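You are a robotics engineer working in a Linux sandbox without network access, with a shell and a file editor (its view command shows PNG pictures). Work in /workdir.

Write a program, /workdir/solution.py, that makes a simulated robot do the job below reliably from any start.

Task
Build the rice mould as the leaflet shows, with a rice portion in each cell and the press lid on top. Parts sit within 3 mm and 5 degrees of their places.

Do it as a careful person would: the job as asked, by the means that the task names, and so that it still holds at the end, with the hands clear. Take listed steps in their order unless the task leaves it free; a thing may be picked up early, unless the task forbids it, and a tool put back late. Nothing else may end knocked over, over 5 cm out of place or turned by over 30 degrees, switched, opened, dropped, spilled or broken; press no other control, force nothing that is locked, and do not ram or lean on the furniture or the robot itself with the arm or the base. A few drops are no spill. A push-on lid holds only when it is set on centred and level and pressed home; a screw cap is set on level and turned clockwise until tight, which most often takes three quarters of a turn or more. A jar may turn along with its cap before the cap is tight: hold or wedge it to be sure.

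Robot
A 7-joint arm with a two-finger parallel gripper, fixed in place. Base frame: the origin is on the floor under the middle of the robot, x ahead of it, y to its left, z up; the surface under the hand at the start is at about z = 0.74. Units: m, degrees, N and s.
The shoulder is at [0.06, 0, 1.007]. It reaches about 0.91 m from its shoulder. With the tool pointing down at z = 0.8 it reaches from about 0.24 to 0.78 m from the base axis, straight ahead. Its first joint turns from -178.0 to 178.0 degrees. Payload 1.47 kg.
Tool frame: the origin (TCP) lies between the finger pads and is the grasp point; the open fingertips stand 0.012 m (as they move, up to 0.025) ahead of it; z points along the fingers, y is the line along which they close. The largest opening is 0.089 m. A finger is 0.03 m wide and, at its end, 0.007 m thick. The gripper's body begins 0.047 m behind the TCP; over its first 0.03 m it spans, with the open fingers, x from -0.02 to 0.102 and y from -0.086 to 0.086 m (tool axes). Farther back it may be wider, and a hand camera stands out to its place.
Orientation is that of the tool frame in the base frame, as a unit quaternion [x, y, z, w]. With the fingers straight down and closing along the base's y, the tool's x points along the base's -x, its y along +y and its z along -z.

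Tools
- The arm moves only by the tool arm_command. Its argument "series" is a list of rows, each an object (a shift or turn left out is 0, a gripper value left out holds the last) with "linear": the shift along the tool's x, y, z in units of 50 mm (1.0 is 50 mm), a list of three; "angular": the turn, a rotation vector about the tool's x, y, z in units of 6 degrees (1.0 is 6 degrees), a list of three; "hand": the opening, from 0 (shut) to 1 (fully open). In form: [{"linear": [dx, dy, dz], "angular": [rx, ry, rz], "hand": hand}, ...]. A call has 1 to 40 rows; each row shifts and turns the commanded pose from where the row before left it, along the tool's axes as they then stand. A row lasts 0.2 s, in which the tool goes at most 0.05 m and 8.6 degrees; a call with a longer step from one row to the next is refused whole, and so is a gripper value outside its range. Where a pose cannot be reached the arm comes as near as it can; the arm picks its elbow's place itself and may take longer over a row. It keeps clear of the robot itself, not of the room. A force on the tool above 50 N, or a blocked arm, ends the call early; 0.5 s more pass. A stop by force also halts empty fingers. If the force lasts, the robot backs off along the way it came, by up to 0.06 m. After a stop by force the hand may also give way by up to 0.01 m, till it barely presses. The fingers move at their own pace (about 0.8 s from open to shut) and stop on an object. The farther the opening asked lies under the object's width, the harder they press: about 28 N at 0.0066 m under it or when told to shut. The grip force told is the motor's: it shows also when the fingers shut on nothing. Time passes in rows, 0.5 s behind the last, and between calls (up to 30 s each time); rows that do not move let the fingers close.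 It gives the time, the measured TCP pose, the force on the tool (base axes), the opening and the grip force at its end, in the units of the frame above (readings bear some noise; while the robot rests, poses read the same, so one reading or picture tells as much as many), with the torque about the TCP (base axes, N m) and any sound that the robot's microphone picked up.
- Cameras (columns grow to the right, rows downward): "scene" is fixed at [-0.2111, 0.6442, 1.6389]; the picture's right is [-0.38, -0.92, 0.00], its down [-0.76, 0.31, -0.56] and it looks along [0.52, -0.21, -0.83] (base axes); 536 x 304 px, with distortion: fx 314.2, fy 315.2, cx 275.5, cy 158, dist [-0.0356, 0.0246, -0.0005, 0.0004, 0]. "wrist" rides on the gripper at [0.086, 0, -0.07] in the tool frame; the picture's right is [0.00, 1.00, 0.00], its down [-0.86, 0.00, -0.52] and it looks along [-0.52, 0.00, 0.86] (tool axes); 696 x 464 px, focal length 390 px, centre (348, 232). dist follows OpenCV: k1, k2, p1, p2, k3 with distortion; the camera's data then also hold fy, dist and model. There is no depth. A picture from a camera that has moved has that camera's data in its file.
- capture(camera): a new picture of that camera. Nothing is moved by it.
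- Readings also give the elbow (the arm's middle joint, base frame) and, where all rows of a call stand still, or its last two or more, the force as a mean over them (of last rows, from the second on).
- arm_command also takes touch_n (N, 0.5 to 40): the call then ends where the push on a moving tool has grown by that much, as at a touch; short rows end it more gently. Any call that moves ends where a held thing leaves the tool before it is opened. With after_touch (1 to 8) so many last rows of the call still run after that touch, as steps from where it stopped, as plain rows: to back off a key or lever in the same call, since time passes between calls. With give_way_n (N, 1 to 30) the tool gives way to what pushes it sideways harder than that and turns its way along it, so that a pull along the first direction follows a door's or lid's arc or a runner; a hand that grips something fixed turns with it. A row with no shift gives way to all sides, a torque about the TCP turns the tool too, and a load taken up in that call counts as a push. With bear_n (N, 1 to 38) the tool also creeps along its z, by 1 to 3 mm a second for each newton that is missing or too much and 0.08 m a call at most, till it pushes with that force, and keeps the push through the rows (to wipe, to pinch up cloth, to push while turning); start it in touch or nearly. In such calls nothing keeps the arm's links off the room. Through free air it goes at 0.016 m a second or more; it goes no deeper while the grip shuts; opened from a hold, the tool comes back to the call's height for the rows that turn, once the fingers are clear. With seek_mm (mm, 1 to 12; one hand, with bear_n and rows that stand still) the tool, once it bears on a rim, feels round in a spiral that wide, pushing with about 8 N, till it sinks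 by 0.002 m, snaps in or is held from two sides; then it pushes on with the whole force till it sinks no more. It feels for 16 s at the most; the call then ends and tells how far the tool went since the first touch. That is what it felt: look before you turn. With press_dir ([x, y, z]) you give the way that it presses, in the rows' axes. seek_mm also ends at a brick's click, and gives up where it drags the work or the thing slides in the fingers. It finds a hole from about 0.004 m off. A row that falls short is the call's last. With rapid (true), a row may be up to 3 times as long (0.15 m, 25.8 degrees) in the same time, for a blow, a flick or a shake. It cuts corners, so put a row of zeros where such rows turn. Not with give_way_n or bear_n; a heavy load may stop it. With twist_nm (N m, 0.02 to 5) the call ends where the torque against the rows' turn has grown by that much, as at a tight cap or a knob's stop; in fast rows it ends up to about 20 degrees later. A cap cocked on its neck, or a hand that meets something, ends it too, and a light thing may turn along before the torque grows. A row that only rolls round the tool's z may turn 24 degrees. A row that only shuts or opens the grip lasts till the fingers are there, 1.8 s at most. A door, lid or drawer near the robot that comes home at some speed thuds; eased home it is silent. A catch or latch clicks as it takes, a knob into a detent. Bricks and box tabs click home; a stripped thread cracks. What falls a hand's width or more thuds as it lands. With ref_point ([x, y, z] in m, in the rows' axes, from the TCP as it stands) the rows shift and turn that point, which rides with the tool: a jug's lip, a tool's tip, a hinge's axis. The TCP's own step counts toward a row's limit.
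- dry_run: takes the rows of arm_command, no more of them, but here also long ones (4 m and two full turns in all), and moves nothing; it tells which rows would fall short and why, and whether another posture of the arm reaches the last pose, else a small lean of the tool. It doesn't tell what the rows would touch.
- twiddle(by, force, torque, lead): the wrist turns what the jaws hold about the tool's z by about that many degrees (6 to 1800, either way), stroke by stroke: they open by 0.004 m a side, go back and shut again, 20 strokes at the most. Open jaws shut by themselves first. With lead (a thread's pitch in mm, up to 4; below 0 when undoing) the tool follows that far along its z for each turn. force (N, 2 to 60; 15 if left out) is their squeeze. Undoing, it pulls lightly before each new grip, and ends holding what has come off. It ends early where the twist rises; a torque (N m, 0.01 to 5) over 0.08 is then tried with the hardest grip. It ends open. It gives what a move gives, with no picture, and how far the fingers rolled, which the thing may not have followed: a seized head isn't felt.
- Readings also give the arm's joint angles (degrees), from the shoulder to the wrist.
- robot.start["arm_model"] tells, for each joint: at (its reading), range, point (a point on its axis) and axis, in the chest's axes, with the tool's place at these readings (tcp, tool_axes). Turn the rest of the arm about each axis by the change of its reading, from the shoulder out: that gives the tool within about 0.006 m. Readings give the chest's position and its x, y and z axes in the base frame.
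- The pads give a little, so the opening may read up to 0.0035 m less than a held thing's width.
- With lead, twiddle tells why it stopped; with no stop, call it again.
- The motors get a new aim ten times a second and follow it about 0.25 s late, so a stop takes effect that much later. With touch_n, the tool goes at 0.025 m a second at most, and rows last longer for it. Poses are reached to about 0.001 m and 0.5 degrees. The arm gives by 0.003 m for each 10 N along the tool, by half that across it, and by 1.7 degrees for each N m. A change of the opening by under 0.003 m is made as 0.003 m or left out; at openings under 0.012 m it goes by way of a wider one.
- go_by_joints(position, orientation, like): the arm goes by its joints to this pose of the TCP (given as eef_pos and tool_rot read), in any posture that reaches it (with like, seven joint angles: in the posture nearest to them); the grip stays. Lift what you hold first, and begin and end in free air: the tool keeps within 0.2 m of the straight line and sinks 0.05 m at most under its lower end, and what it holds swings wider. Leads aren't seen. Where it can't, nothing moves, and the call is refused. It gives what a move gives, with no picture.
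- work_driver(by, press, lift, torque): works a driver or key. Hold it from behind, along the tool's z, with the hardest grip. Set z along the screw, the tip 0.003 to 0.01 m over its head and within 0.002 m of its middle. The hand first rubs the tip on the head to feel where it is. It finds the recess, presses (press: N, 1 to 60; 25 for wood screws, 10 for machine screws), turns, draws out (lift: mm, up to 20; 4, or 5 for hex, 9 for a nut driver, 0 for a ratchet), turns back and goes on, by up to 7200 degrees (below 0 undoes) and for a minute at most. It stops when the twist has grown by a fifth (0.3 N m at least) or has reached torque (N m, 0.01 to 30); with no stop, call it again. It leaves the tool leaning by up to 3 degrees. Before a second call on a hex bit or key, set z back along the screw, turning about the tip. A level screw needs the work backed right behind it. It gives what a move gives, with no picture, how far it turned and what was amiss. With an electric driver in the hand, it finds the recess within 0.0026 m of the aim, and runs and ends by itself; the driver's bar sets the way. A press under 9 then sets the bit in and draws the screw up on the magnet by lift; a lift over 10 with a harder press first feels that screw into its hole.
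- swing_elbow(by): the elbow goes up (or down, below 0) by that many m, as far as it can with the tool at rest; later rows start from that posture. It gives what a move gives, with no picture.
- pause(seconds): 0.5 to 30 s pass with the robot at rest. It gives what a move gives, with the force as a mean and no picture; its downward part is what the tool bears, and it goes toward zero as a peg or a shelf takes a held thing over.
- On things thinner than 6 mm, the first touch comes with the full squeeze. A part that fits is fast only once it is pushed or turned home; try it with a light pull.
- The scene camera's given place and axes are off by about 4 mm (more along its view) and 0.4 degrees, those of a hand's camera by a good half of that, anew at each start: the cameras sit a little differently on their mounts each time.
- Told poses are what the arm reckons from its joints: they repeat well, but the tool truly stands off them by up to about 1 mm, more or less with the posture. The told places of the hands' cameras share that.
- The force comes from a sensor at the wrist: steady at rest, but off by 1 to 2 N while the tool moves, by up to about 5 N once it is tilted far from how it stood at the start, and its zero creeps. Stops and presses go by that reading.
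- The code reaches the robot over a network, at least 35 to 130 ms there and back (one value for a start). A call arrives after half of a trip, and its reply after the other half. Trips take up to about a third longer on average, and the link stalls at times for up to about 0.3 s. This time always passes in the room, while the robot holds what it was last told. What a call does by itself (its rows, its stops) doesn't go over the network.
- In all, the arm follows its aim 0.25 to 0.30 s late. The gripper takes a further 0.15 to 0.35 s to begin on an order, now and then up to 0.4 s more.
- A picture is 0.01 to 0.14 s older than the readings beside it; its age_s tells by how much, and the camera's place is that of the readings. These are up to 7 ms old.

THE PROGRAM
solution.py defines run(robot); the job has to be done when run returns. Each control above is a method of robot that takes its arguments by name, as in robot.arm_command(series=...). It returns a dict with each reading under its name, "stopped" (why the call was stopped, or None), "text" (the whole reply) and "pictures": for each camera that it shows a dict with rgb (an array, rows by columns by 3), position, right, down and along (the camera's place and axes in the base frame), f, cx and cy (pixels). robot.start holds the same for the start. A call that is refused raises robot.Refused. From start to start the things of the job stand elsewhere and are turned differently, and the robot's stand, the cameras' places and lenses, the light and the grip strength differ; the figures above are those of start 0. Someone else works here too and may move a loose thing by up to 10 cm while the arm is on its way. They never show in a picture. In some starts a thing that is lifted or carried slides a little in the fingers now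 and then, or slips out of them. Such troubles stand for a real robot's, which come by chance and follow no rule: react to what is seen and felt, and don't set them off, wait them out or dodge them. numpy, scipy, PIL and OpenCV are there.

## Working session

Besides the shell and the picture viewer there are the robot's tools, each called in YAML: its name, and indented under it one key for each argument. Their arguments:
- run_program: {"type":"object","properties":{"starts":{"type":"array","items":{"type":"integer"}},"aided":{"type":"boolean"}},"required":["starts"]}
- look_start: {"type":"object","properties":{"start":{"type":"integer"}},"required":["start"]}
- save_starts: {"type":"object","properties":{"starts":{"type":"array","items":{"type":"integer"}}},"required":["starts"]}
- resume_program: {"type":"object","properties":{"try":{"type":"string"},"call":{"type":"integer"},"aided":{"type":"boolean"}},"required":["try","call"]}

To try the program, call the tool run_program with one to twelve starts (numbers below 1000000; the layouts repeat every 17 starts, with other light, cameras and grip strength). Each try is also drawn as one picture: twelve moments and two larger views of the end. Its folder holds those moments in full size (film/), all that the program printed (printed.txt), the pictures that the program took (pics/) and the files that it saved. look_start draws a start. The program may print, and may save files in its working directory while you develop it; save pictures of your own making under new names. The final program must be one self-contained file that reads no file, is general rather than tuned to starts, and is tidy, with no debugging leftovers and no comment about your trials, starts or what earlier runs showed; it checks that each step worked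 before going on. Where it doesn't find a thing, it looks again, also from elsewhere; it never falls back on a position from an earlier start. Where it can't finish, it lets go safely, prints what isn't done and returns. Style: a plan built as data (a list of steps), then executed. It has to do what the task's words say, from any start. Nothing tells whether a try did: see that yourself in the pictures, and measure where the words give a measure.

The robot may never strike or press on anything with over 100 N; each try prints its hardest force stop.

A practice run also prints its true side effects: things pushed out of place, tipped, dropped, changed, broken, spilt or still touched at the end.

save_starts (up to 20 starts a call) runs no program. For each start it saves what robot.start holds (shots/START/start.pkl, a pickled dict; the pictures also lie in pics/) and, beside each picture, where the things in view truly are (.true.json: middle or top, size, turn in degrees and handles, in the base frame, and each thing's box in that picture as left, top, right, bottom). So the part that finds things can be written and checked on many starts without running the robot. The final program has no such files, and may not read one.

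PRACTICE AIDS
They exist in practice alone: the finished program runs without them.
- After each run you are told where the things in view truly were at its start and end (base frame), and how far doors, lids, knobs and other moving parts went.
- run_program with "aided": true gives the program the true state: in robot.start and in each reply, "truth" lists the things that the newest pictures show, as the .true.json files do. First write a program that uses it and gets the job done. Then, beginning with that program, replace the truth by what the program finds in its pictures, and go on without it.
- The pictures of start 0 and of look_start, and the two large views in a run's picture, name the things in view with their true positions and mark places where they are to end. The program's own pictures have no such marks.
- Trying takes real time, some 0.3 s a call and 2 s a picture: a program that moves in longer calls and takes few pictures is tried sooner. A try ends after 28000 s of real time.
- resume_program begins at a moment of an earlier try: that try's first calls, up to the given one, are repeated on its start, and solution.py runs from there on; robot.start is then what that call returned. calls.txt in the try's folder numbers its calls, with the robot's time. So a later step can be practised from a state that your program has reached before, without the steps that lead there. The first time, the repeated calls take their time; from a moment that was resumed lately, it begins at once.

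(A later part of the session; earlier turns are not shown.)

```bash
cd /workdir && sed -n 960,1400p solution.py
```

```text
        """Go through these tool poses in straight lines, step metres and turn degrees a row at most."""
        aims, last = [], self.aim
        for target in targets:
            target = self.offset @ target
            change = inverse(last) @ target
            shift, twist = change[:3, 3], turn_of(change)
            count = int(np.ceil(max(np.linalg.norm(shift) / step, np.linalg.norm(twist) / turn) - 1e-6))
            aims += [last @ pose(shift * k / count, twist * k / count) for k in range(1, count + 1)]
            last = target
        aims += [last] * max(rest, opening is not None and not aims and abs(opening - self.opening) > 0.003)
        for first in range(0, len(aims), 40):
            batch = aims[first:first + 40]
            changes = [inverse(a) @ b for a, b in zip([self.aim] + batch, batch)]
            rows = [{"linear": (c[:3, 3] / 0.05).tolist(), "angular": (turn_of(c) / 6).tolist()} for c in changes]
            if opening is not None:
                rows[0]["hand"] = min(opening / FULL_OPENING, 1.0)
            stopped = self.run_rows(rows, batch, **options)
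            if stopped:
                return stopped
        self.settled = self.settled or rest >= 2
        return None

    def grip(self, opening):
        """Drive the fingers to that opening. A finger that nudges the part first may cut the order short."""
        for _ in range(3):
            if not self.run_rows([{"hand": min(opening / FULL_OPENING, 1.0)}], [self.aim]):
                return

    def swing(self, target):
        """Go to the pose by the joints, into the posture with the elbow up. Returns why it was cut short, or None."""
        aim = self.offset @ target
        angles = self.joints.posture(aim)
        if angles is None:
            raise Trouble("a pose is out of reach")
        try:
            self.reading = self.robot.go_by_joints(position=aim[:3, 3].tolist(), like=angles.tolist(),
                                                   orientation=Rotation.from_matrix(aim[:3, :3]).as_quat().tolist())
        except self.robot.Refused:
            return self.move(*self.joints.way(self.reading["joint angles"], target), target, step=0.03)
        self.settled, self.aim = False, self.measured() if self.reading["stopped"] else aim
        return self.reading["stopped"]

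    def rest(self):
        """Let the arm come to rest in free air, and go on from where it truly stands."""
        if not self.settled:
            self.reading, self.settled = self.robot.pause(seconds=0.5), True
        if np.linalg.norm((self.aim - self.measured())[:3, 3]) > 0.0008:
            self.aim = self.measured()

    def look(self):
        self.rest()
        reply = self.robot.capture(camera="wrist")
        view = View(reply["pictures"]["wrist"], self.correction, self.opening)
        self.offsets.append(self.measured()[:3, 3] - view.tool[:3, 3])
        return view


# ---------------------------------------------------------------- the work table

def place_of(kind, index):
    """Where the leaflet puts a part, in the frame of the base."""
    height = MOULD_TOP - BASE_TOP
    if kind == "wall":
        return level(0, 0, 0, 180 * index) @ level(0, GROOVE_Y, height, 0)
    if kind == "divider":
        return level(SLOT_X[index], 0, height, 90)
    if kind == "rice":
        return level(CELL_X[index], 0, SIZE["rice"][2], 90)
    return level(0, 0, height + SIZE["lid"][2], 0)


class Bench:
    """What is known to lie where, and the moves and looks that the steps are made of."""

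    def __init__(self, robot):
        self.arm = Arm(robot)
        self.joints = self.arm.joints
        scene = robot.start["pictures"]["scene"]
        eye, along = np.array(scene["position"]), np.array(scene["along"])
        self.ahead = self.joints.bearing(eye + along * (TABLE - eye[2]) / along[2])
        self.base = None
        self.loose = []
        self.built = {}
        self.held = None
        self.grasp = None
        self.taken_at = None
        self.tries_in_hand = 0
        self.upset = False

    def standing(self, but=None):
        """All parts known to be on the table or in the mould."""
        parts = [part for part in self.loose if part is not but]
        if self.base:
            parts += [self.base] + [Part(kind, self.base.frame @ frame) for (kind, _), frame in self.built.items()]
        return parts

    def obstacles(self, but=None):
        return [box for part in self.standing(but) for box in part.boxes()]

    def carried(self, tool):
        return [Part(self.held.kind, tool @ self.held.frame)] if self.held else []

    def spare(self, name):
        return [part for part in self.loose if part.name == name]

    def missing(self, name):
        """How many parts of that name are not built in yet."""
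        return COUNT[name] - sum(kind == name for kind, _ in self.built)

    def place(self, kind, index):
        """Where a part has to go. A divider goes by the slots of the walls as they stand."""
        if kind != "divider":
            return self.base.frame @ place_of(kind, index)
        ends = [apply(self.base.frame @ self.built["wall", side], (x, SLOT_DEPTH - SIZE["wall"][1] / 2, 0))
                for side, x in enumerate((SLOT_X[index], -SLOT_X[index]))]
        return level(*(ends[0] + ends[1]) / 2, np.degrees(np.arctan2(*(ends[0] - ends[1])[1::-1])))

    def walls_lean(self):
        """Whether the tops of the two walls stand farther apart or closer than the grooves allow."""
        if self.missing("wall"):
            return False
        return abs(self.built["wall", 0][1, 3] - self.built["wall", 1][1, 3] - 2 * GROOVE_Y) > 0.0035

    # Moving

    def above(self, tool):
        """The pose raised until the hand and its load pass over everything."""
        boxes = hand_boxes(tool, 0.03) + [box for part in self.carried(tool) for box in part.boxes()]
        top = max([MOULD_TOP] + [box_corners(*box)[:, 2].max() for box in self.obstacles()])
        return raised(tool, max(0.0, top + 0.03 - lowest(boxes)))

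    def drawn_in(self, tool):
        """The pose drawn back from the leaflet, which stands behind the parts."""
        point = tool[:3, 3]
        if point[2] > 1.08:
            return tool
        inside = self.joints.at(self.joints.bearing(point), min(self.joints.radius(point), 0.6), point[2])
        return pose(inside - point) @ tool

    def fly(self, target, opening=None):
        """Go to the pose over the top of everything."""
        here = self.arm.goal
        if gap(here, target) < 0.11 and np.linalg.norm(turn_of(inverse(here) @ target)) < 25:
            return self.go(self.above(here), self.above(target), target, opening=opening)
        start, end = self.drawn_in(self.above(here)), self.drawn_in(self.above(target))
        self.go(self.above(here), start, opening=opening)
        # The hand and its load may dip on the way; both ends are then raised by as much.
        dip = max((self.above(tool) - tool)[2, 3] for tool in self.joints.way(self.arm.reading["joint angles"], end))
        if dip > 0.02:
            start, end = (tool if self.joints.posture(raised(tool, dip)) is None else raised(tool, dip)
                          for tool in (start, end))
            self.go(start)
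        stopped = self.arm.swing(end)
        if stopped:
            raise Trouble("a move was stopped: " + stopped)
        self.go(self.above(target), target)

    def go(self, *targets, **options):
        """Move through free air."""
        stopped = self.arm.move(*targets, step=0.03 if self.held else 0.04, **options)
        if stopped:
            raise Trouble("a move was stopped: " + stopped)

    # Looking

    def camera_at(self, bearing, radius, height, lean):
        """The tool pose with the camera at that place round the robot and the hand leaning outwards."""
        eye = pose(self.joints.at(bearing, radius, height), (0, 0, bearing))
        return eye @ DOWN @ pose(turn=(0, lean, 0)) @ pose(-MOUNT[:3, 3])

    def camera_over(self, point, height=1.12):
        """A tool pose from which the surroundings of a point on the table are in view."""
        distance = self.joints.radius(point)
        radius = np.clip(distance - 0.03, 0.36, 0.62)
        lean = 24 + np.degrees(np.arctan2(distance - radius, height - TABLE))
        return self.camera_at(self.joints.bearing(point), radius, height, lean)

    def look_round(self, point, stands):
        """Pictures of a point, one for each turn of the hand, distance of the camera and lean."""
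        views = []
        for turn, distance, lean in stands:
            hand = level(0, 0, 0, turn) @ DOWN @ pose(turn=(0, lean, 0)) @ pose(turn=turn_of(MOUNT))
            tools = [pose(point, (0, 0, self.joints.bearing(point))) @ pose(turn=(0, -outward, 0)) @ hand
                     @ pose((0, 0.03, -distance)) @ inverse(MOUNT) for outward in (0, 12, 24, 36)]
            for tool in [tool for tool in tools if self.joints.posture(tool) is not None][:1]:
                self.fly(tool, opening=FULL_OPENING)
                views.append(self.arm.look())
        return views

    def sweep(self, near=None):
        """Pictures of the table from more and more places, the first one from over the point near."""
        tools = [self.camera_at(self.ahead + turn, *ring) for *ring, turns in SURVEY for turn in turns]
        for tool in ([] if near is None else [self.camera_over(near)]) + tools:
            self.fly(tool, opening=None if self.held else FULL_OPENING)
            view = self.arm.look()
            yield view.without(self.carried(view.tool))

    def findings(self, view, name):
        if name == "base" and self.built:
            walls = search(view, "wall", MOULD_TOP - SIZE["wall"][2])
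            found = [(quality, Part(name, wall.frame @ inverse(place_of("wall", index))))
                     for quality, wall in walls for index in (0, 1) if ("wall", index) in self.built]
            return [(quality, base) for quality, base in found
                    if abs(wrap(yaw_of(base.frame) - yaw_of(self.base.frame))) < 90
                    and colour_share(view, base)[0] > 0.15]
        found = search_rice(view) if name == "rice" else search(view, name)
        boards = [part for part in self.standing() if part.kind in ("base", "rack") and part.kind != name]
        found = [(quality, part) for quality, part in found
                 if not any(board.covers(part.frame[:3, 3], -0.01) for board in boards)]
        if self.upset and name in ("wall", "lid") and len(found) < self.missing(name):
            found += [(quality, part) for quality, part in self.fallen(view, name)
                      if not any(part.covers(other.frame[:3, 3], 0.012) for _, other in found)]
        return found

    def fallen(self, view, name):
        """Walls or lids in the picture that lie otherwise than at the start."""
        halfway = (TABLE + BASE_TOP) / 2
        if name == "lid":
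            return search_askew(view, name, MOULD_TOP + LID_PADS / 2) or search_askew(view, name, halfway + LID_PADS)
        on_table = [(0.9 * quality, part) for quality, part in search(view, "flat wall") if quality > 0.85]
        upright = [part for part in self.standing() if part.kind == "wall"]
        return [(quality, part) for quality, part in distinct(on_table + search_askew(view, "flat wall", halfway))
                if not any(part.covers(wall.frame[:3, 3]) for wall in upright)]

    def survey(self, wanted, near=None):
        """Look over the table until these numbers of parts are found."""
        found = {name: [] for name in wanted}
        unsure = list(wanted)
        for view in self.sweep(near):
            for name in unsure:
                found[name] = distinct(found[name] + self.findings(view, name))
            unsure = [name for name in wanted if sum(quality > 0.75 for quality, _ in found[name]) < wanted[name]]
            if not unsure:
                break
        return [part for name in wanted for _, part in found[name][:self.missing(name)]]

    def restock(self, wanted, near=None):
        """Forget where the parts of these names were, and find them anew."""
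        self.loose = [part for part in self.loose if part.name not in wanted]
        self.loose += self.survey(wanted, near)

    def find_dividers(self, near):
        """See which dividers stand in the rack, and whether one has fallen near that point or anywhere else."""
        views = self.look_round(np.array([*near[:2], TABLE + 0.02]), ROUND_A_STRAY)
        racks = [rack for rack in self.spare("rack") if gap(rack.frame, pose(near)) < 0.25]
        if not self.spare("rack") or any(fit(views, rack, dividers_in(rack), reach=0.012) < 0.68 for rack in racks):
            self.restock({"rack": 1}, near)
            racks = self.spare("rack")
            for rack in racks:
                views = self.look_round(rack.frame[:3, 3], ROUND_A_STRAY)
                fit(views, rack, dividers_in(rack), reach=0.012)
        self.loose = [part for part in self.loose if part.name != "divider" or not (part.flat or racks)]
        for rack in racks:
            slots = dividers_in(rack)
            self.loose += [one for one in slots
                           if stands_in(views, one, [rack] + [other for other in slots if other is not one])]
        if len(self.spare("divider")) >= self.missing("divider") or self.add_stray(views, near, 0.05):
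            return
        known = [part for part in self.standing() if part.name == "divider"]
        tried = []
        for view in itertools.chain(views[-1:], self.sweep(near)):
            for point in stray_green(view, known):
                if self.joints.radius(point) < 0.8 and all(np.linalg.norm(point - other) > 0.05 for other in tried):
                    tried.append(point)
                    if self.add_stray(self.look_round(point, ROUND_A_STRAY), point, 0.06):
                        return
        self.restock({"rack": 1}, near)

    def add_stray(self, views, near, within):
        """Measure a fallen divider that lies near the point in these pictures. False if there is none."""
        known = [part for part in self.standing() if part.name == "divider"]
        points = [point for view in views for point in stray_green(view, known)
                  if np.linalg.norm((point - near)[:2]) < within]
        stray = points and locate_stray(views, known, self.standing(), np.mean(points, axis=0))
        if not stray:
            return False
        self.lay_level(views, stray, self.standing())
        self.loose.append(stray)
        return True

    def lay_level(self, views, stray, others):
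        """Take a fallen part as lying level on the table or on another part, if the pictures allow that."""
        middle = stray.frame[:3, 3]
        for floor in [TABLE] + [part.frame[2, 3] for part in others if part.covers(middle)]:
            laid = Part(stray.kind, level(*middle[:2], floor + SIZE[stray.kind][2], yaw_of(stray.frame)))
            if (lean_of(stray.frame) < 12 and abs(middle[2] - laid.frame[2, 3]) < 0.006
                    and fit(views, laid, others, reach=0.002) > match(views, stray, others) - 0.1):
                stray.frame = laid.frame

    def look_again(self, name, near):
        """Find anew the parts of that name that are not built in yet."""
        self.upset = True
        if name == "divider":
            return self.find_dividers(near)
        self.restock({name: min(self.missing(name), 3)}, near)
        for stray in [part for part in self.spare(name) if part.flat or lean_of(part.frame) > 0.01]:
            self.measure_stray(stray)

    def measure_stray(self, stray):
        """Measure a fallen wall or lid from several sides, since it may lie aslant on other things."""
        views = self.look_round(stray.frame[:3, 3], ROUND_A_LONG_STRAY)
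        if len(views) < 2:
            return
        guesses = [stray] + [part for view in views for _, part in self.fallen(view, stray.name)
                             if gap(part.frame, stray.frame) < 0.03]
        qualities = [fit(views, guess, (), 0.009, ASKEW, (0, 1, 2)) for guess in guesses]
        stray.frame = guesses[np.argmax(qualities)].frame
        if max(qualities) < 0.6:
            self.loose.remove(stray)
        elif stray.flat:
            self.lay_level(views, stray, [self.base])

    def track(self, view, reach=0.004, needed=0.6):
        """Bring the poses of the base and of the walls in it up to date. False if they are not there."""
        walls = {index: Part(kind, self.base.frame @ frame)
                 for (kind, index), frame in self.built.items() if kind == "wall"}
        load, base = self.carried(view.tool), Part("base", self.base.frame)
        qualities = [fit([view], wall, load, reach) for wall in walls.values()]
        implied = [inverse(base.frame) @ wall.frame @ inverse(place_of("wall", index)) for index, wall in walls.items()]
        if len(walls) == 2:
            base.frame = base.frame @ level(*sum(implied)[:2, 3] / 2, 0, (yaw_of(implied[0]) + yaw_of(implied[1])) / 2)
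            qualities.append(float(np.all(np.abs(implied[0] - implied[1])[:2, 3] < (0.004, 0.012))))
        elif walls:
            if gap(implied[0], np.eye(4)) > 0.002:
                base.frame = base.frame @ implied[0]
            fit([view], base, load + list(walls.values()), 0.002, spread=(0, 0.002, 0, 0, 0, 0.3), search=(1,))
        else:
            qualities.append(fit([view], base, load, reach) - 0.1)
        if min(qualities) < needed:
            return False
        self.base = base
        for index, wall in walls.items():
            self.built["wall", index] = inverse(base.frame) @ wall.frame
        return True

    def follow_base(self, view):
        """Track the base in a close picture; if it has been moved, find it again."""
        if not (self.track(view) or self.track(view, reach=0.012, needed=0.75)):
            self.find_base_again()
            raise Trouble("the base is not where it was")

    def find_base_again(self):
        for base in self.survey({"base": 1}, near=self.base.frame[:3, 3]):
            turned = abs(wrap(yaw_of(base.frame) - yaw_of(self.base.frame))) > 90
            self.base = Part("base", base.frame @ HALF_TURN if turned else base.frame)


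# ---------------------------------------------------------------- taking a part

# A way to grip a part. Its frame lies in the middle of the top of what is gripped, with the fingers shutting along y.
# Then come the width between the pads, how deep the fingertips may bite, how far along x the grip may be,
# the greatest pitch and roll of the hand, and the cost of choosing this way.
Grip = collections.namedtuple("Grip", "frame width bites offsets pitch roll cost")
# A chosen grasp: the tool's pose in the loose part's frame as the fingers shut, their opening before,
# the part as it is then held in the tool's frame, and the place that it is bound for.
Grasp = collections.namedtuple("Grasp", "grip approach opening held place")
CROSSWISE = level(0, 0, 0, 90)
GRIPS = {
    "wall": [Grip(pose(), 0.012, (0.033, 0.027, 0.021),
                  (0, 0.02, -0.02, 0.04, -0.04, 0.07, -0.07, 0.10, -0.10), 30, 55, 0)],
    "divider": [Grip(pose(), 0.004, (0.025, 0.020, 0.016), (0, 0.01, -0.01), 30, 45, 0)],
    "rice": [Grip(pose(), 0.033, (0.019,), (0,), 30, 5, 0), Grip(CROSSWISE, 0.051, (0.023, 0.019), (0,), 36, 5, 40)],
    "lid": [Grip(pose((0, 0, HANDLE[2])), 0.022, (0.024, 0.021, 0.018), (0, 0.025, -0.025), 30, 45, 0)],
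    "flat wall": [Grip(pose(), 0.050, (0.010,), (0, 0.03, -0.03, 0.06, -0.06, 0.09, -0.09, 0.11, -0.11), 42, 0, 0)],
    "flat divider": [Grip(pose(), 0.040, (0.0035,), (0, 0.015, -0.015), 30, 0, 0),
                     Grip(CROSSWISE, 0.066, (0.0035,), (0, 0.008, -0.008, 0.015, -0.015), 0, 0, 5)],
}
SLACK = 0.015
LIGHT_SQUEEZE = 0.0025
GREATEST_LEAN = 57


def grasp_options(part, solids):
    """All grasps of a part that is read as one of these solids, the least slanted first.

    A hand that is rolled rolls the part along as it lifts, so the part is then held with no roll, but less deep.
    """
    options = [(grip.cost + 250 * abs(along) + 0.7 * abs(pitch) + abs(roll) + 700 * (grip.bites[0] - bite),
                solid, grip, along, pitch, roll, bite)
               for solid in solids for grip in GRIPS[solid.kind]
               for along, bite in itertools.product(grip.offsets, grip.bites)
               for pitch in range(-grip.pitch, grip.pitch + 1, 6) for roll in range(-grip.roll, grip.roll + 1, 5)]
    for _, solid, grip, along, pitch, roll, bite in sorted(options, key=lambda option: option[0]):
        angles = np.radians([roll, pitch])
        (cos_roll, cos_pitch), (sin_roll, sin_pitch) = np.cos(angles), np.sin(angles)
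        frame = solid.frame @ grip.frame
        kept = bite * cos_roll - grip.width * abs(sin_roll)
        upright = frame[2, :3] @ (sin_pitch, -sin_roll * cos_pitch, cos_roll * cos_pitch)
        if kept < 0.003 or upright < np.cos(np.radians(GREATEST_LEAN)):
            continue
        side, span = np.copysign(0.5, roll), grip.width * cos_roll + bite * abs(sin_roll)
        tips = fingertip(grip.width) * cos_pitch + 0.015 * abs(sin_pitch)
        slant = pose(turn=(0, pitch, 0)) @ DOWN
        tool = frame @ pose((along, -side * grip.width, -bite), (roll, 0, 0)) @ pose((0, side * span, tips)) @ slant
        hold = grip.frame @ pose((along, 0, tips - kept)) @ slant
        approach = inverse(part.frame) @ tool
        yield [Grasp(grip, approach @ turn, span + SLACK, Part(solid.kind, inverse(hold @ turn)), None)
               for turn in (np.eye(4), HALF_TURN)]


def lookout(bench, part, tool):
    """A pose behind the grasp pose from which the hand sees the part, or None if the arm cannot get to one."""
    long = part.name in ("wall", "lid")
    backs = ((0.06, 0, -0.09), (0.02, 0, -0.12), (-0.02, 0, -0.15)) * long + ((0, 0, -0.06), (0, 0, -0.09))
    # Rice portions run into each other in a flat view, so the camera stays high for them.
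    hands = [level(*tool[:3, 3], yaw_of(tool)) @ DOWN] * int(part.kind == "rice" and tool[2, 0] < 0) + [tool]
    for there in (hand @ pose(back) for hand in hands for back in backs):
        if np.isfinite(bench.joints.strain(there, bench.drawn_in(bench.above(there)))):
            return there
    return None


def choose_grasp(bench, part, solids, places, but=None):
    """The best grasp that is in reach and clear of all else, both here and at one of the places, or None."""
    joints, obstacles = bench.joints, bench.obstacles(but or part)
    own = part.boxes()[:1] if part.kind == "lid" else []

    def is_free(tool, opening, more=()):
        hand = hand_boxes(tool, opening) + joints.wrist_boxes(tool)
        return lowest(hand) > TABLE + 0.001 and clear_of(hand, obstacles + list(more), 0.001)

    for pair in grasp_options(part, solids):
        choices = []
        for grasp in pair:
            tool = part.frame @ grasp.approach
            eye_height = (inverse(grasp.held.frame) @ MOUNT)[2, 3]
            if not (eye_height > (0.04 if grasp.held.kind in ("wall", "lid") else 0.02) and joints.near_enough(tool)
                    and clear_of(hand_boxes(pose(), 0)[-1:], grasp.held.boxes(), 0.006)
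                    and is_free(tool, grasp.opening, own) and is_free(tool @ pose((0, 0, -0.06)), FULL_OPENING)):
                continue
            for place, frame in places:
                there = frame @ inverse(grasp.held.frame)
                if is_free(raised(there, 0.03 if part.kind == "rice" else 0.004), grasp.grip.width + SLACK):
                    choices.append((joints.strain(tool, there), grasp._replace(place=place)))
        for strain, grasp in sorted(choices, key=lambda choice: choice[0]):
            if np.isfinite(strain) and lookout(bench, part, part.frame @ grasp.approach) is not None:
                return grasp
    return None


def confirm(bench, view, part):
```

```bash
cd /workdir && sed -n 1400,1815p solution.py
```

```text
def confirm(bench, view, part):
    """Fit a loose part afresh in a close picture. False if it is not there."""
    old, others = part.frame, bench.standing(but=part)
    if part.kind == "rice":
        seen = [other for _, other in bench.findings(view, "rice")]
        bench.loose += [other for other in seen
                        if all(gap(other.frame, known.frame) > 0.025 for known in bench.spare("rice"))]
        for other in seen:
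            turn = wrap(yaw_of(other.frame) - yaw_of(old), 180)
            if gap(other.frame, old) < 0.015 and abs(turn) < 25:
                part.frame = level(*other.frame[:3, 3], yaw_of(old) + turn)
                return True
        return False
    if part.kind != "divider":
        if lean_of(part.frame) > 10:
            return fit([view], part, others, 0, (0.0003,) * 3 + (0.3,) * 3) > 0.55
        quality = fit([view], part, others, reach=0.006 if part.flat else 0.012)
        return quality > (0.55 if part.name == "divider" or ends_match(view, part) else 0.8)
    quality = fit([view], part, others, 0.008, (0, 0.01, 0, 4.0, 0, 2.0), (1, 3))
    slide = divider_slide(view, part, ends=(-1,), spread=(0.02, 0.0001))
    if quality < 0.55 or slide is None:
        return False
    part.frame = part.frame @ pose(slide)
    foot = (0, 0, -SIZE["divider"][2])
    shift = (apply(part.frame, foot) - apply(old, foot)) * (1, 1, 0)
    for rack in bench.spare("rack"):
        if rack.covers(old[:3, 3]):
            for other in [rack] + [other for other in bench.spare("divider") if other is not part and not other.flat]:
                other.frame = pose(shift) @ other.frame
    return True


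def holds(bench):
    """Whether the fingers stand as they should on the part that was taken."""
    reading = bench.arm.reading
    return abs(reading["grip_width"] - bench.grasp.grip.width) < 0.0035 and reading["grasp_force"] > 1.0


def take(bench, part, grasp):
    """Look at the part from close by, grip it and lift it."""
    arm = bench.arm
    bench.fly(lookout(bench, part, part.frame @ grasp.approach), opening=FULL_OPENING)
    if not confirm(bench, arm.look(), part):
        bench.look_again(part.name, part.frame[:3, 3])
        raise Trouble(f"the {part.name} is not where it was")
    tool = part.frame @ grasp.approach
    before = tool @ pose((0, 0, -0.04))
    bench.go(before, opening=grasp.opening, rest=2)
    arm.rest()
    if arm.move(before, tool, step=0.005, touch_n=3 if part.name == "rice" else 5):
        bench.go(before)
        bench.look_again(part.name, part.frame[:3, 3])
        raise Trouble(f"the fingers met something on their way to the {part.name}")
    if grasp.held.kind == "flat divider":
        # A plate this thin is pinched with the fingertips on the floor; they reach farther as they shut.
        growth = fingertip(grasp.grip.width) - fingertip(grasp.opening)
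        if arm.move(raised(tool, -growth - 0.004), step=0.001, touch_n=2):
            tool = raised(tool, arm.tool[2, 3] + growth - 0.0005 - tool[2, 3])
        bench.go(tool)
    arm.grip(grasp.grip.width - LIGHT_SQUEEZE if part.name == "rice" or grasp.held.flat else 0)
    bench.loose.remove(part)
    bench.held, bench.grasp, bench.taken_at, bench.tries_in_hand = copy.copy(grasp.held), grasp, tool, 0
    bench.go(raised(tool, 0.03))
    if not holds(bench):
        raise Trouble(f"the {part.name} is not in the fingers")


def let_go(bench):
    """Open the fingers a little, draw them back and open them wide."""
    arm = bench.arm
    arm.grip(bench.grasp.grip.width + (0.007 if bench.held.kind == "rice" else SLACK))
    bench.held = None
    bench.go(raised(arm.goal, 0.05))
    bench.go(arm.goal, opening=FULL_OPENING, rest=4)


def set_down(bench, tool):
    """Lower the held part until it touches, with the tool at about that pose, and leave it there."""
    bench.fly(raised(tool, 0.025))
    bench.arm.move(raised(tool, -0.004), step=0.002, touch_n=3)
    part, = bench.carried(bench.arm.tool)
    let_go(bench)
    return part


def put_back(bench):
    """Free the hand: a wall is stood on the middle of the base, any other part where it was taken."""
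    if bench.held.kind == "wall":
        frames = [bench.base.frame @ level(0, 0, SIZE["wall"][2], turn) for turn in (0, 180)]
        frame = min(frames, key=lambda frame: bench.joints.strain(frame @ inverse(bench.held.frame)))
        set_down(bench, frame @ inverse(bench.held.frame))
        bench.loose.append(Part("wall", frame))
    else:
        part = set_down(bench, bench.taken_at)
        bench.look_again(part.name, part.frame[:3, 3])


def ledges(bench, part):
    """Places where a flat part can lie with a long edge out over a thing's side, as (that thing, pose on it)."""
    out = []
    for ledge in [bench.base] * (bench.missing("wall") > 0) + bench.spare("rack") + bench.spare("lid"):
        others = [box for other in bench.standing(but=part) for box in other.boxes()[other is ledge:]]
        for turn in (0, 90, 180, 270):
            length, width = SIZE[ledge.kind][:2][::-1 if turn % 180 else 1]
            for along in (0, -0.07, 0.07) if length > 0.2 and part.name == "divider" else (0,):
                on_it = level(0, 0, 0, turn) @ pose((along, width / 2 - 0.005, SIZE[part.kind][2]))
                if clear_of(Part(part.kind, ledge.frame @ on_it).boxes(), others, 0.004):
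                    out.append((ledge, on_it))

    def awkwardness(item):
        frame = item[0].frame @ item[1]
        return abs(wrap(yaw_of(frame) - 90 - bench.joints.bearing(frame[:3, 3]))) + 40 * (item[0].kind == "lid")

    return sorted(out, key=awkwardness)


def lay_on_ledge(bench, part, places):
    """Move a flat part to where a finger can get under it. Returns the part there, or None if there is no way."""
    for ledge, on_it in ledges(bench, part):
        laid = Part(part.kind, ledge.frame @ on_it)
        if not choose_grasp(bench, laid, laid.uprights()[:1], places, but=part):
            continue
        either_way = [(on_it @ turn, laid.frame @ turn) for turn in (np.eye(4), HALF_TURN)]
        grasp = choose_grasp(bench, part, [part], either_way)
        if grasp:
            take(bench, part, grasp)
            bench.fly(raised(ledge.frame @ grasp.place @ inverse(bench.held.frame), 0.09))
            view, seen = bench.arm.look(), Part(ledge.kind, ledge.frame)
            others = bench.carried(view.tool) + [other for other in bench.standing() if other is not ledge]
            if fit([view], seen, others, reach=0.008) > 0.6:
                ledge.frame = seen.frame
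            if not holds(bench):
                raise Trouble(f"the {part.name} has left the fingers")
            set_down(bench, ledge.frame @ grasp.place @ inverse(bench.held.frame))
            bench.loose.append(Part(part.kind, ledge.frame @ on_it))
            return bench.loose[-1]
    return None


def fetch(bench, name, indices):
    """Take a loose part of that name for one of these places: the nearest that can be had."""
    if not bench.spare(name):
        bench.look_again(name, (bench.spare("rack") + [bench.base])[0].frame[:3, 3] if name == "divider" else None)
    turns = (0,) if name == "wall" else (0, 180)
    places = [(index, bench.place(name, index) @ level(0, 0, 0, turn)) for index in indices for turn in turns]
    # What has fallen comes first: it may lie in the way, and a wall needs the empty base to lie on.
    for part in sorted(bench.spare(name), key=lambda part: (not part.flat, bench.joints.radius(part.frame[:3, 3]))):
        grasp = choose_grasp(bench, part, part.uprights(), places)
        if part.flat and not grasp:
            part = lay_on_ledge(bench, part, places)
            grasp = part and choose_grasp(bench, part, part.uprights(), places)
        if grasp:
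            return take(bench, part, grasp)
    for part in bench.spare(name)[:1]:
        bench.look_again(name, part.frame[:3, 3])
    raise Trouble(f"no {name} can be found and taken")


# ---------------------------------------------------------------- putting a part in

# Where the hand stops to look on its way in: ahead of, beside and above its place.
STATIONS = {"wall": ((0.07, 0, 0.07), (0, 0, 0.02)), "divider": ((0, 0, 0.055),),
            "rice": ((0, 0, 0.06),), "lid": ((0, 0.13, 0.08),)}
# How deep each part goes into its fit, and the play of the lid's pads along and across the mould.
ENTRY = {"wall": GROOVE_DEPTH, "divider": SIZE["divider"][2], "lid": LID_PADS}
LID_PLAY = (0.0056, 0.016)


def hold_in(view, held, grip):
    """The true pose of a held part, which may have slid in the fingers. None if it is not made out."""
    if held.kind == "rice":
        length, width, height = SIZE["rice"]
        span, rounding = (length, 0.01) if grip.width == width else (width, 0.015)
        middle = held.frame @ grip.frame @ pose(-Z * height / 2)
        slide = slide_of(view, "rice", middle, (span / 2, height / 2), rounding, (1,), (0.005, 0.0005))
        return None if slide is None or abs(slide[0]) > 0.012 else held.frame @ pose(apply(grip.frame, slide))
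    if held.kind == "divider":
        slide = divider_slide(view, held, ends=(1, -1), spread=(0.005, 0.005))
        if slide is None:
            return None
        held.frame = held.frame @ pose(slide)
        return held.frame if fit([view], held, (), 0, (0, 0.001, 0, 0.1, 0, 0.5)) > 0.4 else None
    if held.kind == "wall":
        turns, spread, search = (np.eye(4), HALF_TURN), (0.005, 0.001, 0.004, 0.1, 4.0, 0.5), (0, 2, 4)
        best, frame = 0.55, None
    else:
        # The lid's edges may not show against the base; it then goes by its grasp and by touch.
        turns, spread, search = (np.eye(4),), (0, 0.0002, 0.004, 0.1, 4.0, 0.3), (2, 4)
        best, frame = 0.7, held.frame
    for slide in np.arange(0, grip.bites[0] + 0.002, 0.008):
        for turn in turns:
            part = Part(held.kind, raised(held.frame @ turn, -slide))
            quality = fit([view], part, (), 0.008, spread, search) - 3 * slide
            if quality > best:
                best, frame = quality, part.frame
        if best > 0.8:
            break
    return frame


def check_hold(bench, view):
    name = bench.held.kind
    if not holds(bench):
        raise Trouble(f"the {name} has left the fingers")
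    frame = hold_in(view, *bench.carried(view.tool), bench.grasp.grip)
    if frame is None:
        raise Trouble(f"the {name} does not sit in the fingers as it should")
    bench.held.frame = inverse(view.tool) @ frame


def tool_for(bench, index):
    """The tool pose that brings the held part to its place, the easier way round."""
    kind = bench.held.kind
    turns = (0,) if kind == "wall" else (0, 180)
    tools = [bench.place(kind, index) @ level(0, 0, 0, turn) @ inverse(bench.held.frame) for turn in turns]
    return min(tools, key=bench.joints.strain)


def feel(bench, *targets, **options):
    """Move the held part until it touches something. Returns whether it did."""
    stopped = bench.arm.move(*targets, **options)
    if not holds(bench):
        raise Trouble(f"the {bench.held.kind} has left the fingers")
    return bool(stopped)


def seat(bench, tool):
    """Lower the held part into its fit, feeling round for it if it stands on the rim. Returns whether it went in."""
    arm, entry = bench.arm, ENTRY[bench.held.kind]
    feel(bench, raised(tool, entry + 0.004), step=0.005, touch_n=3)
    for size in (0, 0.0015, 0.003):
        if size:
            ring = ((0, 1), (0, -1), (1, -1), (1, 1), (-1, 1), (-1, -1), (0, 0))
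            way = level(0, 0, 0, yaw_of(tool))[:3, :2]
            feel(bench, *[pose(size * way @ corner) @ arm.goal for corner in ring], step=0.0008, bear_n=4,
                 press_dir=(-arm.goal[2, :3]).tolist())
            feel(bench, raised(tool, arm.goal[2, 3] - tool[2, 3] + 0.001))
        feel(bench, raised(tool, -0.005), step=0.002, touch_n=3)
        if arm.tool[2, 3] < tool[2, 3] + min(0.4 * entry, 0.006):
            return True
        if arm.tool[2, 3] > tool[2, 3] + entry + 0.004:
            break
    return False


def centre_lid(bench):
    """The lid's pads have play in the cells: feel for both ends of it, along and across, and stop in the middle."""
    arm = bench.arm
    middle = raised(arm.goal, 0.002)
    for axis, play in zip(bench.base.frame[:3, :2].T, LID_PLAY):
        ends = []
        for sign in (1, -1):
            feel(bench, middle, step=0.002, rest=2)
            if feel(bench, pose(sign * (play + 0.003) * axis) @ middle, step=0.0007, touch_n=2.5):
                ends.append((arm.tool - middle)[:3, 3] @ axis)
        if len(ends) == 2 and abs(ends[0] - ends[1] - play) < 0.004:
            middle = pose(np.mean(ends) * axis) @ middle
    feel(bench, middle, step=0.002, rest=2)
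    feel(bench, raised(middle, -0.006), step=0.001, touch_n=2)


def put(bench):
    """Bring the held part to its place and let go of it."""
    arm, kind, index = bench.arm, bench.held.kind, bench.grasp.place
    for ahead, aside, height in STATIONS[kind]:
        tool = tool_for(bench, index)
        bench.fly(pose(level(0, 0, 0, yaw_of(tool))[:3, :3] @ (ahead, aside, height)) @ tool)
        view = arm.look()
        check_hold(bench, view)
        bench.follow_base(view)
        if bench.walls_lean():
            raise Trouble("a wall leans in its groove")
    tool = tool_for(bench, index)
    if np.linalg.norm(turn_of(inverse(arm.goal) @ tool)) > 25:
        raise Trouble(f"the {kind} has to come in the other way round")
    if kind == "rice":
        tool = raised(tool, MOULD_TOP + 0.002 - lowest(finger_boxes(tool, bench.grasp.grip.width)))
        bench.go(raised(tool, 0.022))
        if feel(bench, tool, step=0.004, touch_n=2) and arm.tool[2, 3] > tool[2, 3] + 0.004:
            raise Trouble("the rice portion does not go in")
    elif kind == "lid":
        bench.go(raised(tool, 0.08))
        if not seat(bench, tool):
            raise Trouble("the lid does not go in")
        centre_lid(bench)
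    elif not seat(bench, tool):
        bench.go(raised(arm.goal, ENTRY[kind] + 0.01))
        bench.find_base_again()
        raise Trouble(f"the {kind} does not go in")
    let_go(bench)


def verify(bench, kind, index):
    """Look at the place of a part that has left the hand, and note it as built in if it sits there."""
    if kind == "lid":
        sides = [bench.base.frame @ level(0, 0, 0, turn) @ pose((0.03, 0, 0.2)) @ DOWN for turn in (90, -90)]
        bench.fly(min(sides, key=bench.joints.strain))
    view = bench.arm.look()
    if kind in ("divider", "rice"):
        bench.track(view)
    place, others = bench.place(kind, index), bench.standing()
    part = Part(kind, place)
    if kind == "rice":
        ridge = view.project(apply(place, [(x, y, -0.003) for x in (-0.012, 0, 0.012) for y in (-0.005, 0, 0.005)]))
        seen = view.sample(view.colour(kind), ridge).mean() > 0.6
    elif kind == "divider":
        quality = fit([view], part, others, 0.003, (0, 0.002, 0, 0, 0, 2.0), (1,))
        slide = divider_slide(view, part, ends=(-1,), spread=(0.0001, 0.02))
        seen = quality > 0.6 and slide is not None
        part.frame = part.frame @ pose(slide if seen else (0, 0, 0))
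    else:
        quality = fit([view], part, (), 0.012, (0.01, 0.01, 0.005, 0.2, 2.0, 3.0), (0, 1, 2))
        seen = quality > 0.6
    off = inverse(place) @ part.frame
    if seen and np.abs(off[:3, 3]).max() < 0.0045 and np.linalg.norm(turn_of(off)) < 3:
        bench.built[kind, index] = place_of(kind, index)
        return
    if seen:
        bench.loose.append(part)
    else:
        bench.look_again(kind, place[:3, 3])
    raise Trouble(f"the {kind} does not sit in its place")


def right_walls(bench):
    """Pinch each wall by its top, so that one that leans in its groove stands upright again."""
    arm = bench.arm
    for index in (0, 1):
        place = bench.base.frame @ place_of("wall", index)
        tools = [place @ level(0, 0, fingertip(0.012) - 0.006, turn) @ DOWN for turn in (0, 180)]
        tool = min(tools, key=bench.joints.strain)
        bench.fly(raised(tool, 0.015), opening=0.03)
        if not arm.move(tool, step=0.003, touch_n=3):
            arm.grip(SIZE["wall"][1] + 0.001)
            arm.grip(0.03)
        bench.built["wall", index] = place_of("wall", index)
    bench.go(raised(arm.goal, 0.05), opening=FULL_OPENING)
    bench.follow_base(arm.look())


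# ---------------------------------------------------------------- the plan

def measure_base(bench):
    """Find the base and use it to measure how the wrist camera sits."""
    found = bench.survey({"base": 1})
    if not found:
        raise Trouble("the base is not to be seen")
    bench.arm.correction = calibrate(bench.look_round(found[0].frame[:3, 3], ROUND_THE_BASE), found[0])
    bench.base = found[0]


def find_parts(bench):
    bench.restock({"wall": 2, "rack": 1, "rice": 3, "lid": 1})
    bench.loose += [divider for rack in bench.spare("rack") for divider in dividers_in(rack)]


def after_slip(bench):
    """The fingers have lost their part: see where it has gone. It may even have dropped into its place."""
    (part,), place = bench.carried(bench.arm.tool), bench.grasp.place
    bench.held = None
    bench.go(raised(bench.arm.goal, 0.03), opening=FULL_OPENING, rest=4)
    if not part.flat and gap(part.frame, bench.place(part.kind, place)) < 0.01:
        return verify(bench, part.kind, place)
    bench.look_again(part.name, part.frame[:3, 3])


def build(bench, name, indices, count):
    """Build in parts of that name, at these places, until so many of them sit there."""
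    if bench.held and not holds(bench):
        after_slip(bench)
    if bench.held and (bench.tries_in_hand >= 2 or bench.held.flat or bench.walls_lean()):
        put_back(bench)
    if bench.walls_lean():
        right_walls(bench)
    free = [index for index in indices if (name, index) not in bench.built]
    if len(indices) - len(free) < count:
        if not bench.held:
            fetch(bench, name, free)
        bench.tries_in_hand += 1
        put(bench)
        verify(bench, name, bench.grasp.place)


def clear_hand(bench):
    """Lay down what is still held and lift the open hand clear."""
    if bench.held and holds(bench):
        put_back(bench)
    bench.held = None
    bench.go(raised(bench.above(bench.arm.goal), 0.02), opening=FULL_OPENING)


PLAN = ([("find the base", measure_base, ()), ("find the parts", find_parts, ())]
        + [(f"wall {count}", build, ("wall", (0, 1), count)) for count in (1, 2)]
        + [(f"divider {index + 1}", build, ("divider", (index,), 1)) for index in (0, 5, 2, 3, 1, 4)]
        + [(f"rice portion {index + 1}", build, ("rice", (index,), 1)) for index in range(5)]
        + [("press lid", build, ("lid", (0,), 1))])


def attempt(robot, bench, name, step, arguments, tries):
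    """Run a step until it works. Returns whether it did."""
    for _ in range(tries):
        try:
            step(bench, *arguments)
            return True
        except (Trouble, robot.Refused) as trouble:
            print(f"{name}: {trouble}")
    return False


def run(robot):
    bench = Bench(robot)
    for number, (name, step, arguments) in enumerate(PLAN):
        if not attempt(robot, bench, name, step, arguments, tries=7):
            print("Not done:", ", ".join(name for name, _, _ in PLAN[number:]))
            break
    attempt(robot, bench, "clear the hand", clear_hand, (), tries=3)
```

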